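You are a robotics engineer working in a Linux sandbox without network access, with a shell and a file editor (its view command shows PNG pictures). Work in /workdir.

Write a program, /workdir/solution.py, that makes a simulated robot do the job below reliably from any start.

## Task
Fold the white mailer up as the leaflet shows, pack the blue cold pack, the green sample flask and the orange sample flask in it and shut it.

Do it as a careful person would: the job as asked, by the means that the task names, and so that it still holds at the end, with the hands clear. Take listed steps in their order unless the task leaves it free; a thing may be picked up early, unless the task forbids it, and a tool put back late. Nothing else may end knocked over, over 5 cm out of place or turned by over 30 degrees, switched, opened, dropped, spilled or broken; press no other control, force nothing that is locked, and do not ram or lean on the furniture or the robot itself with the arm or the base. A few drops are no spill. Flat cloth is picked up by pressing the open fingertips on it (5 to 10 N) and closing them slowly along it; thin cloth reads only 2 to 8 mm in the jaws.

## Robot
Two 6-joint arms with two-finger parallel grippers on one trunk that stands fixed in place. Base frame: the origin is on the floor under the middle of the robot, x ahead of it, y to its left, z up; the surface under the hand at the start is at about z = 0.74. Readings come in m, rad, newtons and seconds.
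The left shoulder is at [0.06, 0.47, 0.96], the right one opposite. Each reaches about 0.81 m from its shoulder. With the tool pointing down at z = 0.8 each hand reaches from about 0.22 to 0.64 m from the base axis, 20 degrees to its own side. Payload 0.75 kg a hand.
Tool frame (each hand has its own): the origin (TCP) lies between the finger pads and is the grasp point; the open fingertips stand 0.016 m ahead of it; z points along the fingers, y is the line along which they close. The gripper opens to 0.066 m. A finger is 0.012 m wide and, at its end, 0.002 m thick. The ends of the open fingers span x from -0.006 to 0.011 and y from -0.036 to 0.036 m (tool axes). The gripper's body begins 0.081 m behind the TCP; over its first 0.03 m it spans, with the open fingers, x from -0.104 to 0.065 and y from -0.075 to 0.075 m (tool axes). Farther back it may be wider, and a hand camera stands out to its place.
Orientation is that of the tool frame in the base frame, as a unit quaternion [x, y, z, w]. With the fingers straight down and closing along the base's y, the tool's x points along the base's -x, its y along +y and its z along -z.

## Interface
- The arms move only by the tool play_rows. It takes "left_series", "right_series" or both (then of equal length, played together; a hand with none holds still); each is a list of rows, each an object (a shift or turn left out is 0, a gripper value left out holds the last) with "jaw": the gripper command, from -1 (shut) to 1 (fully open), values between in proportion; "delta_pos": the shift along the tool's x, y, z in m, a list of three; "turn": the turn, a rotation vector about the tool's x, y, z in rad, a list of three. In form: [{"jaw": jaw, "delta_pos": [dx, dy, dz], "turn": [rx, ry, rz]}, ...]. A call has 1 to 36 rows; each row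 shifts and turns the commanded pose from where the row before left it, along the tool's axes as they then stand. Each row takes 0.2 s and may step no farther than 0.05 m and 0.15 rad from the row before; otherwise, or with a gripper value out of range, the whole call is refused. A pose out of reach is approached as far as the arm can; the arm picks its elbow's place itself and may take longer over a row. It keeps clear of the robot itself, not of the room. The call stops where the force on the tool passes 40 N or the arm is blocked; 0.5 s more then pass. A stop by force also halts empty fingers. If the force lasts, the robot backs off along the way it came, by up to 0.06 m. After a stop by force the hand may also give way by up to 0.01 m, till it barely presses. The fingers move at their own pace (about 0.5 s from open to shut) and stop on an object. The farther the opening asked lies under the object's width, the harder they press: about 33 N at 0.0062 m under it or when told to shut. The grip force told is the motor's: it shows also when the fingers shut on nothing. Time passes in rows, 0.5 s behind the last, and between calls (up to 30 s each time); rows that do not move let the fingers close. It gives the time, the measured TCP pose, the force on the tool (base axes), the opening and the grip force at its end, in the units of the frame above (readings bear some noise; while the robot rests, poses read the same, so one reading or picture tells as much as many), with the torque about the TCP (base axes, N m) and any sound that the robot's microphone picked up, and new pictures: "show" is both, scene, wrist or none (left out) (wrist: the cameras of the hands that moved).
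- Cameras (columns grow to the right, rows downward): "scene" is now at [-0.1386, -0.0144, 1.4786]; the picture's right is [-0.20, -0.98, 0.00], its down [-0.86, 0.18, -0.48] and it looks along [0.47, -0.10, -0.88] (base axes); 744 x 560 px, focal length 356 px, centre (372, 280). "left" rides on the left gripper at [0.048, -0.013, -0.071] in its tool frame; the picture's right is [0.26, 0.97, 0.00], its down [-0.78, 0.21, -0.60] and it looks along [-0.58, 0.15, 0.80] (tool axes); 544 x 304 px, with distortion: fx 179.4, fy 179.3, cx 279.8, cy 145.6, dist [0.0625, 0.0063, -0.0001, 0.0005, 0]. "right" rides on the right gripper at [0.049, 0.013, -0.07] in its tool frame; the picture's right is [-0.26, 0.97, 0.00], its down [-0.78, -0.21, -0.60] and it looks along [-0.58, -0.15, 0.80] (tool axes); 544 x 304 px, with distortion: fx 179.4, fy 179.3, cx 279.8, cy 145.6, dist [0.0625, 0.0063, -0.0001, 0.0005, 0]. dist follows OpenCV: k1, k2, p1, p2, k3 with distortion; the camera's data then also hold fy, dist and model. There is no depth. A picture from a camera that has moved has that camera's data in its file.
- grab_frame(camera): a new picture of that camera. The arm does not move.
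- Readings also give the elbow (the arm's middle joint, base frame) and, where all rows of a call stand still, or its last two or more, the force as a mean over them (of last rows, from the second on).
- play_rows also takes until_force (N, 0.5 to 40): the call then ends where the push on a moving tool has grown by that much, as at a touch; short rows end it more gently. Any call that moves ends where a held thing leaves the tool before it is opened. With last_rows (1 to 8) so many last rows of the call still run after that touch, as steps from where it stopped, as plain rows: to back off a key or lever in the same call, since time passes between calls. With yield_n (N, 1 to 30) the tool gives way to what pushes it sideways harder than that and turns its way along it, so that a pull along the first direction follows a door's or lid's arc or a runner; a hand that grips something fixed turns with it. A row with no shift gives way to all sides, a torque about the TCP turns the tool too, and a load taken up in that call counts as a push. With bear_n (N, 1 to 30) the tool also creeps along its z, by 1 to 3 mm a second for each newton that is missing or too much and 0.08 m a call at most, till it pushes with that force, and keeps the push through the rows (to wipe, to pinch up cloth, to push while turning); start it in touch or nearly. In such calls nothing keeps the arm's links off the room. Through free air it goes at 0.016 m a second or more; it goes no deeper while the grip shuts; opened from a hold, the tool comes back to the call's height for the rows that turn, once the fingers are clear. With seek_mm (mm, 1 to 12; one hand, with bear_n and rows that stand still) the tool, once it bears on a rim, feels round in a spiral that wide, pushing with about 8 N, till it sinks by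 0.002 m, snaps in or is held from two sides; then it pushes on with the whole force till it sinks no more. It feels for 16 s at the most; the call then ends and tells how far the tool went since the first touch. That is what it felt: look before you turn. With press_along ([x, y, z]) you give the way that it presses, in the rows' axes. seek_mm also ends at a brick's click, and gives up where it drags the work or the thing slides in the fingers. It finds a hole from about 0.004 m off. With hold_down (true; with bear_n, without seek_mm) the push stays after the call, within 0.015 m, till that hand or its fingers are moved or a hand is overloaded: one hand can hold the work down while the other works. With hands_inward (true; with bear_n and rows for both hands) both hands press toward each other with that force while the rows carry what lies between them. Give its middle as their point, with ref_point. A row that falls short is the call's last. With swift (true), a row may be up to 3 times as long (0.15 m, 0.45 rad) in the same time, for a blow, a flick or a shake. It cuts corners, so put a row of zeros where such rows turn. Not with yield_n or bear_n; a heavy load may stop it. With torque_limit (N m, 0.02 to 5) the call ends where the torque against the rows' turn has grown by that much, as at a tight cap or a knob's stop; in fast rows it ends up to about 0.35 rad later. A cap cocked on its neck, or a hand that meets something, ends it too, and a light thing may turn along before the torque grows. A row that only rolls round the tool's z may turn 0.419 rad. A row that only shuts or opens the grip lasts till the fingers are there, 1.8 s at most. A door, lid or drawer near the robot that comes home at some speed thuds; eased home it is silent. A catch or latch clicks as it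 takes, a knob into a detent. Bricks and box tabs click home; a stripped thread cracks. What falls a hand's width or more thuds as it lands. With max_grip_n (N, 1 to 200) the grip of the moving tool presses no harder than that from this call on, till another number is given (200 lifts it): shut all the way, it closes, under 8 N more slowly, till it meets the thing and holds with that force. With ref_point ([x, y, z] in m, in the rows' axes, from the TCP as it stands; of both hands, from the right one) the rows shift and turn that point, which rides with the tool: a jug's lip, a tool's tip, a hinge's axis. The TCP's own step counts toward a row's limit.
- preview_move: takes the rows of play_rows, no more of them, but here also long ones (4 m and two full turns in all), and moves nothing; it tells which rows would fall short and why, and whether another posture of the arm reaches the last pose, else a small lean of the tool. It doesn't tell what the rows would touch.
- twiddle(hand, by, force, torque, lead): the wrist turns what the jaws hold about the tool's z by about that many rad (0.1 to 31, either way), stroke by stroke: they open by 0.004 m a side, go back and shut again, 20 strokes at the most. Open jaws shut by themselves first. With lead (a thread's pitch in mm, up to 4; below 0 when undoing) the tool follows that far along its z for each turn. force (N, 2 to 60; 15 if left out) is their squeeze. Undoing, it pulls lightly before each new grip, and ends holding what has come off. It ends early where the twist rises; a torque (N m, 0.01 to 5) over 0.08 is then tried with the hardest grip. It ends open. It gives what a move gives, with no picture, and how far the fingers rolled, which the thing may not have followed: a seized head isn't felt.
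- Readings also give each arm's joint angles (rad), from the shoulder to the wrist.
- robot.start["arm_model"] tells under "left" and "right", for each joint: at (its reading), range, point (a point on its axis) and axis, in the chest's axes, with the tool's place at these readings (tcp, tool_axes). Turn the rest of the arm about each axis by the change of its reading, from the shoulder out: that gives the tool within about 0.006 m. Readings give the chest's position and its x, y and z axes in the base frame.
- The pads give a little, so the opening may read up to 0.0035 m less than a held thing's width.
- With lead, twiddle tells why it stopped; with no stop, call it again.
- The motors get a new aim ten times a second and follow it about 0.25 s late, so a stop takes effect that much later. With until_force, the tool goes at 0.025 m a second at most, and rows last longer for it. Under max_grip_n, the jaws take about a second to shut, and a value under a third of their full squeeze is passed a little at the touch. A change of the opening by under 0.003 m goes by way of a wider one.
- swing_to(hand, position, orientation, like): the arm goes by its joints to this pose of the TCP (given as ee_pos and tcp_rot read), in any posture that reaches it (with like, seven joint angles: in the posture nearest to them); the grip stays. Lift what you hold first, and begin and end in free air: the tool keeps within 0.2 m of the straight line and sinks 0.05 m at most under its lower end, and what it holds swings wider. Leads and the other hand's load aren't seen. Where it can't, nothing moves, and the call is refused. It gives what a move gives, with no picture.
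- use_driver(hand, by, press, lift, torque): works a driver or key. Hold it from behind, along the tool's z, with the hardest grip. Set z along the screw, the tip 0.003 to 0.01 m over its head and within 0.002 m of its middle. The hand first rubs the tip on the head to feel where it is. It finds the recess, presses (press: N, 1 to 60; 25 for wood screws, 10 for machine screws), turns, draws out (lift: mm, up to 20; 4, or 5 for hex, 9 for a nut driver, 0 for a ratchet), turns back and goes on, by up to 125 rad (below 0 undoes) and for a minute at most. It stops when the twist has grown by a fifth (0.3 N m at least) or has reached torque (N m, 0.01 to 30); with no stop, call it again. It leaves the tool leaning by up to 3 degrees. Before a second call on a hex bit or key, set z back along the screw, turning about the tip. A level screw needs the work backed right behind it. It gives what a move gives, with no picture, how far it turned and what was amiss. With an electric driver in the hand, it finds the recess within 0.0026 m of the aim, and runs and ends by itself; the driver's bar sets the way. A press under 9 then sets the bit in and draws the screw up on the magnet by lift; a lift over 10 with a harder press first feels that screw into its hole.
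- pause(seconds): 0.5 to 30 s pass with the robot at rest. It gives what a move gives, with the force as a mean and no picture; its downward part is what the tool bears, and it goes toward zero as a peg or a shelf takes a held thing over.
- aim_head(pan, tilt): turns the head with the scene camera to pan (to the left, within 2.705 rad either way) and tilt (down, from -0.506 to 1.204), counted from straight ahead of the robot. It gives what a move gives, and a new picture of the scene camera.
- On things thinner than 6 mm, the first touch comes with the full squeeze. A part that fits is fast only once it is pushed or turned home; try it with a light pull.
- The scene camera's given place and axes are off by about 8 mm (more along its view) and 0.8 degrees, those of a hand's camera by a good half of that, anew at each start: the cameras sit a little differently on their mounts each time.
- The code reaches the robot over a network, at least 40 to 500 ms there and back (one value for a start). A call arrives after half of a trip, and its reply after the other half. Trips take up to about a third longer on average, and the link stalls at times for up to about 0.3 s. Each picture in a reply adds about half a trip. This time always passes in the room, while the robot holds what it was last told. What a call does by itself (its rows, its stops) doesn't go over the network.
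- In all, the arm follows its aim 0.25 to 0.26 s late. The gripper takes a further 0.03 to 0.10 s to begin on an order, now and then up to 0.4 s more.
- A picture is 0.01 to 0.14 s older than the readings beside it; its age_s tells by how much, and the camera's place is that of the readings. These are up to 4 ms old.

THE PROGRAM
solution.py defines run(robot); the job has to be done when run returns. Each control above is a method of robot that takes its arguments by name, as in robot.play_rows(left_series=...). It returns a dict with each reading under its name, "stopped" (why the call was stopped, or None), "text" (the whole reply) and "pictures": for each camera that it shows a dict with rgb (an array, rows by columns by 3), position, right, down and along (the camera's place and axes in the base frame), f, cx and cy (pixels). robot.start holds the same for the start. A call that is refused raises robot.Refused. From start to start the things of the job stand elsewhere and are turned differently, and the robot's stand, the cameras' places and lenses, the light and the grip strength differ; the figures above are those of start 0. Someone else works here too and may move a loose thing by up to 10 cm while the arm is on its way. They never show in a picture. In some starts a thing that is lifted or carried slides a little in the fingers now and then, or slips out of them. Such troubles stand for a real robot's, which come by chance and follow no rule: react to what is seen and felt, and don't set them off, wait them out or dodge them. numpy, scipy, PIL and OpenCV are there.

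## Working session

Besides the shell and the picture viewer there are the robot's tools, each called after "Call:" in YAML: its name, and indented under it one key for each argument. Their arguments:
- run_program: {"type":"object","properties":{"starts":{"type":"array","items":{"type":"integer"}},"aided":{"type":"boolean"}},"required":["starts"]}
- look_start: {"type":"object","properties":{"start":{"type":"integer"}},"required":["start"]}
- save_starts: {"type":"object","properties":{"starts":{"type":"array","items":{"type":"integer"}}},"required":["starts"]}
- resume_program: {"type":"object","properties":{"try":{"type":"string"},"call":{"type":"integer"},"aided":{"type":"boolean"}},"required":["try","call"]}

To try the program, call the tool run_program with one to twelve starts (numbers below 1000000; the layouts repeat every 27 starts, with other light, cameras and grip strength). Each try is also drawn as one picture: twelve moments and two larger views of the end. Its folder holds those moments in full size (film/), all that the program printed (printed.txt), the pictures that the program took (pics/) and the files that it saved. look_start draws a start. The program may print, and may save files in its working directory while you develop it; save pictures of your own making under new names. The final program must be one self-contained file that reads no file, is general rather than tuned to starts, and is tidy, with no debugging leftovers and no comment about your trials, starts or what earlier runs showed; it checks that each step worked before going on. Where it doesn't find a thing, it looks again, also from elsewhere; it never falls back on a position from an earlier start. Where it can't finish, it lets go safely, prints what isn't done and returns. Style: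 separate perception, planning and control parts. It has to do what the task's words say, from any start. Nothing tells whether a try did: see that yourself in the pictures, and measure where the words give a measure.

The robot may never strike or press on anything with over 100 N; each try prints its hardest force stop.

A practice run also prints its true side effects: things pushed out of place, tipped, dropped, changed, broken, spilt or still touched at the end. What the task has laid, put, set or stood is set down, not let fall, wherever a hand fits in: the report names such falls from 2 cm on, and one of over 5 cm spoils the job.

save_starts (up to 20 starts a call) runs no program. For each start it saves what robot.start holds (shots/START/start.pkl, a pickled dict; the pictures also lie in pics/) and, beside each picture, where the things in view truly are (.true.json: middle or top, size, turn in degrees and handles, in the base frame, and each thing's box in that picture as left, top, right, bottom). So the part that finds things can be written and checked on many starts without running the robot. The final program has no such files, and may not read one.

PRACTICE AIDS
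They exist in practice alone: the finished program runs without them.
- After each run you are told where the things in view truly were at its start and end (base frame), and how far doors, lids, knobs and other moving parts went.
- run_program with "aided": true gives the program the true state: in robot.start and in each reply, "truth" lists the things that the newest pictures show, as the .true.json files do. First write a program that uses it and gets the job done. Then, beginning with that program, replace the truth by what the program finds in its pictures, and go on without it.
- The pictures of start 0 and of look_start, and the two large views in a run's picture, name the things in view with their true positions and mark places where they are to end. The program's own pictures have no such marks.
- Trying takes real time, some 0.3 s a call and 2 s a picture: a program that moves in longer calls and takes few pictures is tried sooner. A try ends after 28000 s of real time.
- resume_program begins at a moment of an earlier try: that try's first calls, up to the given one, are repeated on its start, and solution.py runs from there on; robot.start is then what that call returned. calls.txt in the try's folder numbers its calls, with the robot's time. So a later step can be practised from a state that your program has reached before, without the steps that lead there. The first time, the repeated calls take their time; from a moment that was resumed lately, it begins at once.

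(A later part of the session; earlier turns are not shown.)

```bash
cd /workdir; cat src/0_head.py src/1_model.py src/3_kin.py src/4_ctrl.py
```

```text
"""Fold the white mailer, pack the cold pack and both flasks into it, and shut it.

Parts: geometry, the mailer's model, perception, kinematics, control, planning, and the job.
Lengths are metres and angles of creases and turns are degrees. Poses are 4 x 4 matrices.
The mailer's own frame lies on the table under the middle of its floor: u points to the
lid, v to the left and w up.
"""
import re

import cv2
import numpy as np
from scipy import ndimage, optimize
from scipy.spatial.transform import Rotation

TABLE = 0.74
HANDS = ("left", "right")
MM = 0.001


class Trouble(Exception):
    """A step of the job that could not be done."""


# ----------------------------------------------------------------------------------------
# Geometry
# ----------------------------------------------------------------------------------------

X, Y, Z = np.eye(3)


def unit(v):
    v = np.asarray(v, float)
    return v / np.linalg.norm(v, axis=-1, keepdims=True)


def from_rotvec(v):
    return cv2.Rodrigues(np.asarray(v, float))[0]


def to_rotvec(matrix):
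    return Rotation.from_matrix(matrix).as_rotvec()


def turn(axis, degrees):
    return from_rotvec(np.asarray(axis, float) * np.radians(degrees))


def frame(position=(0, 0, 0), rotation=np.eye(3)):
    pose = np.eye(4)
    pose[:3, :3], pose[:3, 3] = rotation, position
    return pose


def inverse(pose):
    return frame(-pose[:3, :3].T @ pose[:3, 3], pose[:3, :3].T)


def carry(pose, points):
    return np.asarray(points, float) @ pose[:3, :3].T + pose[:3, 3]


def shifted(pose, by):
    return frame(pose[:3, 3] + by, pose[:3, :3])


def nudged(pose, step):
    """The pose shifted by step[:3] and turned about its own origin by step[3:]."""
    return frame(pose[:3, 3] + step[:3], from_rotvec(step[3:]) @ pose[:3, :3])


def about(point, axis, degrees):
    """The motion that turns about an axis through a point."""
    rotation = turn(axis, degrees)
    return frame(point - rotation @ point, rotation)


def gap(start, end):
    """The step that nudges start to end."""
    return np.r_[end[:3, 3] - start[:3, 3], to_rotvec(end[:3, :3] @ start[:3, :3].T)]


def on_table(place):
    """The pose of a place (x, y, yaw) on the table."""
    return frame([place[0], place[1], TABLE], turn(Z, place[2]))


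def wrap(degrees, period=360):
    return (degrees + period / 2) % period - period / 2


# ----------------------------------------------------------------------------------------
# The mailer's model
# ----------------------------------------------------------------------------------------

CARD = 3 * MM

# The left half of the flat blank's outline as (u, v) in mm; None marks a slit between panels.
HALF_OUTLINE = [
    (316.5, 0), (316.5, 58), (314, 68), (308, 74), (299, 76.5), (249, 77.5), (249, 82), (241, 82),
    (220, 146.5), (185, 146.5), (172, 141), (160, 132), (150, 121), (143, 110), (138, 97), (136, 82), None,
    (131, 90), (131, 121), (117, 144.5), (66, 144.5), None,
    (60, 150), (60, 168), (56.5, 170), (56, 175), (53, 248.5),
    (-53, 248.5), (-56, 175), (-56.5, 170), (-60, 168), (-60, 150), None,
    (-66, 144.5), (-117, 144.5), (-131, 121), (-131, 90), (-134, 90), (-134, 15)]


def flat_polygon():
    half = np.array([corner for corner in HALF_OUTLINE if corner]) * MM
    return np.vstack([half, half[::-1] * [1, -1]])


def flat_edges(spacing=4):
    """Points along the flat blank's upper rim, with the rim's outward normals."""
    points, normals = [], []
    for start, end in zip(HALF_OUTLINE, HALF_OUTLINE[1:]):
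        if start is None or end is None or np.hypot(*np.subtract(end, start)) < 6:
            continue
        along = np.subtract(end, start)
        count = int(max(1, np.hypot(*along) // spacing))
        for share in (np.arange(count) + 0.5) / count:
            u, v = start + share * along
            for side in (1, -1):
                points.append([u * MM, side * v * MM, CARD - 0.2 * MM])
                normals.append(unit([along[1], -side * along[0], 0]))
    return np.array(points), np.array(normals)


def mirrored(corners):
    return corners + [(u, -v) for u, v in corners[::-1]]


def lay_out_panels():
    """Each panel's parent, its outline in the flat blank, and the way it extends from its crease.

    An outline begins and ends on the panel's crease. Parents come before their children.
    """
    panels = {"floor": (None, mirrored([(-59, 93), (59, 93)]), None),
              "front": ("floor", mirrored([(-59, 90), (-134, 90)]), -X),
              "back": ("floor", mirrored([(59, 90), (134, 90)]), X),
              "lid": ("back", mirrored([(134, 82), (249, 82)]), X),
              "flap": ("lid", mirrored([(249, 77.5), (299, 76.5), (308, 74), (314, 68), (316.5, 58)]), X)}
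    ear = [(62, 90), (62, 141), (66, 144.5), (117, 144.5), (131, 121), (131, 90)]
    wing = [(136, 82), (138, 97), (143, 110), (150, 121), (160, 132), (172, 141), (185, 146.5), (220, 146.5), (241, 82)]
    for side, sign in SIDES.items():
        for name, parent, outline in (
                ("front ear", "front", [(-u, v) for u, v in ear]), ("back ear", "back", ear), ("wing", "lid", wing),
                ("outer", "floor", [(-60, 93), (-60, 168), (60, 168), (60, 93)]),
                ("top", side + " outer", [(-56.5, 168), (-56, 175), (56, 175), (56.5, 168)]),
                ("inner", side + " top", [(-56, 175), (-53, 248.5), (53, 248.5), (56, 175)])):
            panels[f"{side} {name}"] = (parent, [(u, sign * v) for u, v in outline], sign * Y)
    return {name: (parent, np.array(outline) * MM, way) for name, (parent, outline, way) in panels.items()}


SIDES = {"left": 1, "right": -1}
PANELS = lay_out_panels()


class Mailer:
    """The mailer's state: its place (x, y, yaw) on the table and how far each crease is folded."""

    def __init__(self, place, folds=()):
        self.place = np.array(place, float)
        self.folds = {**dict.fromkeys(list(PANELS)[1:], 0.0), **dict(folds)}

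    def with_folds(self, folds):
        return Mailer(self.place, {**self.folds, **folds})

    def pose(self, panel="floor"):
        """The pose that carries a panel's points from the flat blank to where they are."""
        parent, outline, way = PANELS[panel]
        if parent is None:
            return on_table(self.place)
        return self.pose(parent) @ about([*outline[0], CARD / 2], np.cross(way, Z), self.folds[panel])

    def point(self, u, v, w=0, panel="floor"):
        """Where a point of a panel is, given in mm in the flat blank."""
        return carry(self.pose(panel), np.array([u, v, w]) * MM)

    def distance(self, panel, points):
        """About how far points are from a panel; negative inside it."""
        local = carry(inverse(self.pose(panel)), points)
        outline = PANELS[panel][1]
        along = unit(np.roll(outline, -1, 0) - outline)
        normals = along[:, ::-1] * [1, -1]
        normals *= np.sign(((outline - outline.mean(0)) * normals).sum(1))[:, None]
        beside = (local[:, :2] @ normals.T - (outline * normals).sum(1)).max(1)
        above = abs(local[:, 2] - CARD / 2) - CARD / 2
        return np.hypot(np.maximum(beside, 0), np.maximum(above, 0)) + np.minimum(np.maximum(beside, above), 0)


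# ----------------------------------------------------------------------------------------
# Kinematics
# ----------------------------------------------------------------------------------------

class Chain:
    """One arm's joints, and how far its hand truly lies from where the motors read it."""

    JOINTS = [0, 1, 3, 4, 5, 6]
    # Spread of the errors: joint zeros, shoulder shift, tool shift and tool turn.
    ERROR_SPREAD = np.r_[0.03, 0.01, 0.01, 0.05, 0.035, 0.04, [0.003] * 3, [0.0012] * 3, 0.004, 0.004, 0.01]

    def __init__(self, start, hand):
        model, chest = start["arm_model"][hand], np.array(start["chest position"])
        self.zero = np.array(model["at"])[self.JOINTS]
        self.limits = np.array(model["range"])[self.JOINTS]
        self.points = np.array(model["point"])[self.JOINTS] + chest
        self.axes = unit(np.array(model["axis"])[self.JOINTS])
        axes = Rotation.from_matrix(np.array(model["tool_axes"]).T).as_matrix()
        self.tool = frame(model["tcp"] + chest, axes)
        self.shoulder = self.points[1]
        self.error = np.zeros(len(self.ERROR_SPREAD))

    def links(self, q):
        """The read pose of the tool at joint angles q, its Jacobian and the joints' places."""
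        rotation, shift = np.eye(3), np.zeros(3)
        axes, points = np.empty((6, 3)), np.empty((6, 3))
        for i in range(6):
            axes[i], points[i] = rotation @ self.axes[i], rotation @ self.points[i] + shift
            rotation = rotation @ from_rotvec(self.axes[i] * (q[i] - self.zero[i]))
            shift = points[i] - rotation @ self.points[i]
        pose = frame(shift, rotation) @ self.tool
        return pose, np.vstack([np.cross(axes, pose[:3, 3] - points).T, axes.T]), points

    def read_pose(self, q):
        return self.links(q)[0]

    def true_pose(self, q, error=None):
        error = self.error if error is None else error
        return shifted(self.read_pose(q + error[:6]), error[6:9]) @ frame(error[9:12], from_rotvec(error[12:]))

    def _solve(self, pose, q, offset):
        weights = np.array([1, 1, 1, 0.2, 0.2, 0.2])
        for _ in range(40):
            now, jacobian, _ = self.links(q + offset)
            miss = gap(now, pose) * weights
            if np.linalg.norm(miss) < 5e-5:
                break
            jacobian = jacobian * weights[:, None]
            step = jacobian.T @ np.linalg.solve(jacobian @ jacobian.T + 2e-5 * np.eye(6), miss)
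            q = np.clip(q + step * min(1, 0.4 / abs(step).max()), self.limits[:, 0], self.limits[:, 1])
        return q, np.linalg.norm(miss)

    def read_joints(self, pose, near):
        """The joint angles at which the motors read this pose."""
        return self._solve(pose, near, 0)[0]

    def joints(self, pose, near):
        """The joint angles that truly put the tool at this pose, and by how much they miss it."""
        error = self.error
        flange = shifted(pose @ inverse(frame(error[9:12], from_rotvec(error[12:]))), -error[6:9])
        return self._solve(flange, near, error[:6])

    def posture(self, pose):
        """The joint angles for a pose with the elbow up and the wrist bent down, or None."""
        reach = pose[:3, 3] - 0.2 * pose[:3, 2] - self.shoulder
        heading = np.arctan2(reach[1], reach[0])
        guess = np.array([heading * self.axes[0][2], 0.4, 1.3, 0, 1.4, 0])
        rest = self.read_pose(guess)[:3, :3]
        roll = rest.T @ pose[:3, :3]
        sense = self.axes[5] @ self.tool[:3, 2]
        guess[5] = np.clip(sense * np.arctan2(roll[1, 0] - roll[0, 1], roll[0, 0] + roll[1, 1]), -2.9, 2.9)
        q, miss = self.joints(pose, guess)
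        roomy = min((q - self.limits[:, 0]).min(), (self.limits[:, 1] - q).min()) > 0.08
        return q if miss < 0.001 and roomy and q[2] > 0.25 and q[4] > 0.15 else None


# ----------------------------------------------------------------------------------------
# Control
# ----------------------------------------------------------------------------------------

ROW_TIME = 0.2
ROW_SHIFT, ROW_TURN, ROWS_PER_CALL = 0.042, 0.135, 36
DOWN = np.diag([-1.0, 1.0, -1.0])
TIP = np.array([0.004, 0, 0.017])


def hand_pose(position, heading=0, lean=0, toward=0, point=TIP):
    """The tool's pose with its point at a position.

    The hand's camera looks along the bearing heading and the jaws close across it; the
    fingers lean from straight down toward the bearing toward.
    """
    rotation = turn(turn(Z, toward) @ -Y, lean) @ turn(Z, heading) @ DOWN
    return frame(position - rotation @ point, rotation)


def jaw_for(width):
    return float(np.clip(2 * width / OPENING - 1, -1, 1))


class Arm:
    """One arm: where it is, where it is meant to go, and the rows queued for it.

    The joints are soft and have friction. So the motors are aimed ahead of the goal: by the
    friction's dead band in the direction of travel, and by the give that yields a wanted push.
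    """

    STIFFNESS = np.array([43, 265, 227, 10.4, 37, 10.4])
    DEAD_BAND = np.array([5, 10, 6, 2, 2, 4]) * 1e-3

    def __init__(self, hand, start):
        self.hand, self.chain = hand, Chain(start, hand)
        self.take(start)
        self.pushing_point = TIP
        self.resync()

    def take(self, reply):
        rotation = Rotation.from_quat(reply[self.hand + "_tcp_rot"]).as_matrix()
        self.read = frame(reply[self.hand + "_ee_pos"], rotation)
        self.q = self.chain.read_joints(self.read, np.array(reply[self.hand + "_joint angles"])[Chain.JOINTS])
        self.force = np.array(reply[self.hand + "_ft_force"])
        self.width = reply[self.hand + "_grip_width"]

    def resync(self):
        """Take the place where the arm has got to as its goal and as the motors' aim."""
        self.sent_q = self.aim_q = self.goal_q = self.q
        self.lead, self.push, self.rows = np.zeros(6), np.zeros(3), []

    @property
    def pose(self):
        return self.chain.true_pose(self.q)

    @property
    def tip(self):
        return carry(self.pose, TIP)

    @property
    def goal(self):
        return self.chain.true_pose(self.goal_q)

    def _step(self, q, jaw=None):
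        """Queue one step of the goal; it takes more than one row only where one is too short."""
        self.lead = np.clip(self.lead + 3 * (q - self.goal_q), -self.DEAD_BAND, self.DEAD_BAND)
        self.goal_q = q
        pose, jacobian, _ = self.chain.links(q)
        wrench = np.r_[self.push, np.cross(pose[:3, :3] @ self.pushing_point, self.push)]
        start, end = self.aim_q, q + self.lead + jacobian.T @ wrench / self.STIFFNESS
        step = gap(self.chain.read_pose(start), self.chain.read_pose(end))
        count = int(max(np.linalg.norm(step[:3]) / 0.048, np.linalg.norm(step[3:]) / 0.146)) + 1
        self.rows += [(start + share * (end - start), jaw) for share in np.arange(1, count + 1) / count]
        self.aim_q = end

    def send(self, count):
        """The first queued rows in the robot's form, as steps from the motors' last aim."""
        series = []
        for aim_q, jaw in self.rows[:count]:
            while True:
                step = inverse(self.chain.read_pose(self.sent_q)) @ self.chain.read_pose(aim_q)
                shift, rotation = step[:3, 3], to_rotvec(step[:3, :3])
                if np.linalg.norm(shift) < 0.0495 and np.linalg.norm(rotation) < 0.149:
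                    break
                aim_q = 0.9 * aim_q + 0.1 * self.sent_q
            self.sent_q = aim_q
            series.append({"delta_pos": shift.tolist(), "turn": rotation.tolist(), **({} if jaw is None else {"jaw": jaw})})
        return series

    def line(self, pose, speed=0.15, jaw=None, push=None, rows=1):
        """Queue a straight move of the tool, along which its push changes to the given force."""
        start, first_push = self.goal, self.push
        step = gap(start, pose)
        count = int(np.ceil(max(np.linalg.norm(step[:3]) / (speed * ROW_TIME), np.linalg.norm(step[3:]) / ROW_TURN, rows)))
        for share in np.arange(1, count + 1) / count:
            q, miss = self.chain.joints(nudged(start, share * step), self.goal_q)
            if miss > 0.003:
                raise Trouble(f"the {self.hand} hand cannot reach {pose[:3, 3].round(3)}")
            if push is not None:
                self.push = first_push + share * (push - first_push)
            self._step(q, jaw)
        return self

    def shift(self, by, **how):
        return self.line(shifted(self.goal, by), **how)

    def swing(self, pose, jaw=None):
        """Queue a move by the joints, through free air."""
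        end = self.chain.posture(pose)
        if end is None:
            raise Trouble(f"the {self.hand} hand cannot reach {pose[:3, 3].round(3)}")
        path = np.linspace(self.goal_q, end, 25)
        poses = [self.chain.read_pose(q) for q in path]
        steps = np.array([gap(a, b) for a, b in zip(poses, poses[1:])])
        rows = np.maximum(np.linalg.norm(steps[:, :3], axis=1) / ROW_SHIFT, np.linalg.norm(steps[:, 3:], axis=1) / ROW_TURN)
        rows = np.r_[0, np.cumsum(rows + 1e-6)]
        for at in np.linspace(0, rows[-1], int(rows[-1]) + 2)[1:]:
            self._step(np.array([np.interp(at, rows, joint) for joint in path.T]), jaw)
        return self

    def wait(self, rows=1, jaw=None):
        self.rows += [(self.aim_q, jaw)] * rows
        return self

    def learn(self, share):
        """Put a share of what the last free move fell short by down to the motors' aim."""
        self.sent_q = self.aim_q = self.aim_q - share * (self.goal_q - self.q)
        self.lead = np.clip(self.lead + 3 * (self.goal_q - self.q), -self.DEAD_BAND, self.DEAD_BAND)

    def miss(self):
        return np.linalg.norm(self.tip - carry(self.goal, TIP))


class Rig:
    """Both arms and the cameras."""

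    def __init__(self, robot):
        self.robot, self.reply = robot, robot.start
        self.arms = {hand: Arm(hand, robot.start) for hand in HANDS}
        pictures = robot.start["pictures"]
        self.mounts = {hand: find_mount(pictures[hand], inverse(arm.read) @ told_pose(pictures[hand]))
                       for hand, arm in self.arms.items()}
        self.scene_pose = told_pose(pictures["scene"])

    def take(self, reply):
        self.reply = reply
        for arm in self.arms.values():
            arm.take(reply)

    def play(self, **options):
        """Play the queued rows of both arms. Returns why they were stopped, or None."""
        moving = [arm for arm in self.arms.values() if arm.rows]
        count = max(len(arm.rows) for arm in moving)
        for arm in moving:
            arm.wait(count - len(arm.rows))
        for _ in range(count + 8):
            series = {arm.hand + "_series": arm.send(ROWS_PER_CALL) for arm in moving}
            self.take(self.robot.play_rows(**series, **options))
            stopped, done = self.reply["stopped"], ROWS_PER_CALL
            if stopped and "left the tool" not in stopped:
                break
            if stopped:
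                # Loose card that springs off the fingers ends a call too, and slackens both arms: go on from there.
                done = int(re.search(r"row (\d+)", stopped)[1]) - 1
                for arm in self.arms.values():
                    arm.sent_q = arm.q
                    arm.wait()
                    if arm not in moving:
                        self.take(self.robot.play_rows(**{arm.hand + "_series": arm.wait().send(2)}))
                        arm.rows = []
            for arm in moving:
                arm.rows = arm.rows[done:]
            if not moving[0].rows:
                return None
        for arm in self.arms.values():
            arm.resync()
        return stopped

    def move(self, within=None):
        """Play rows that lead through free air; within is how close the fingertips have to come."""
        moving = [arm for arm in self.arms.values() if arm.rows]
        for _ in range(4):
            if self.play():
                raise Trouble(f"a hand was stopped on its way: {self.reply['stopped']}")
            off = [arm for arm in moving if within and arm.miss() > within]
            for arm in moving:
                arm.learn(0.9 if arm in off else 0.3)
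            if not off:
                return
            moving = [arm.shift(np.zeros(3)) for arm in off]
        self.play()

    def view(self, camera):
        pose = self.scene_pose if camera == "scene" else self.arms[camera].pose @ self.mounts[camera]
        return View(self.robot.grab_frame(camera=camera)["pictures"][camera], pose)
```

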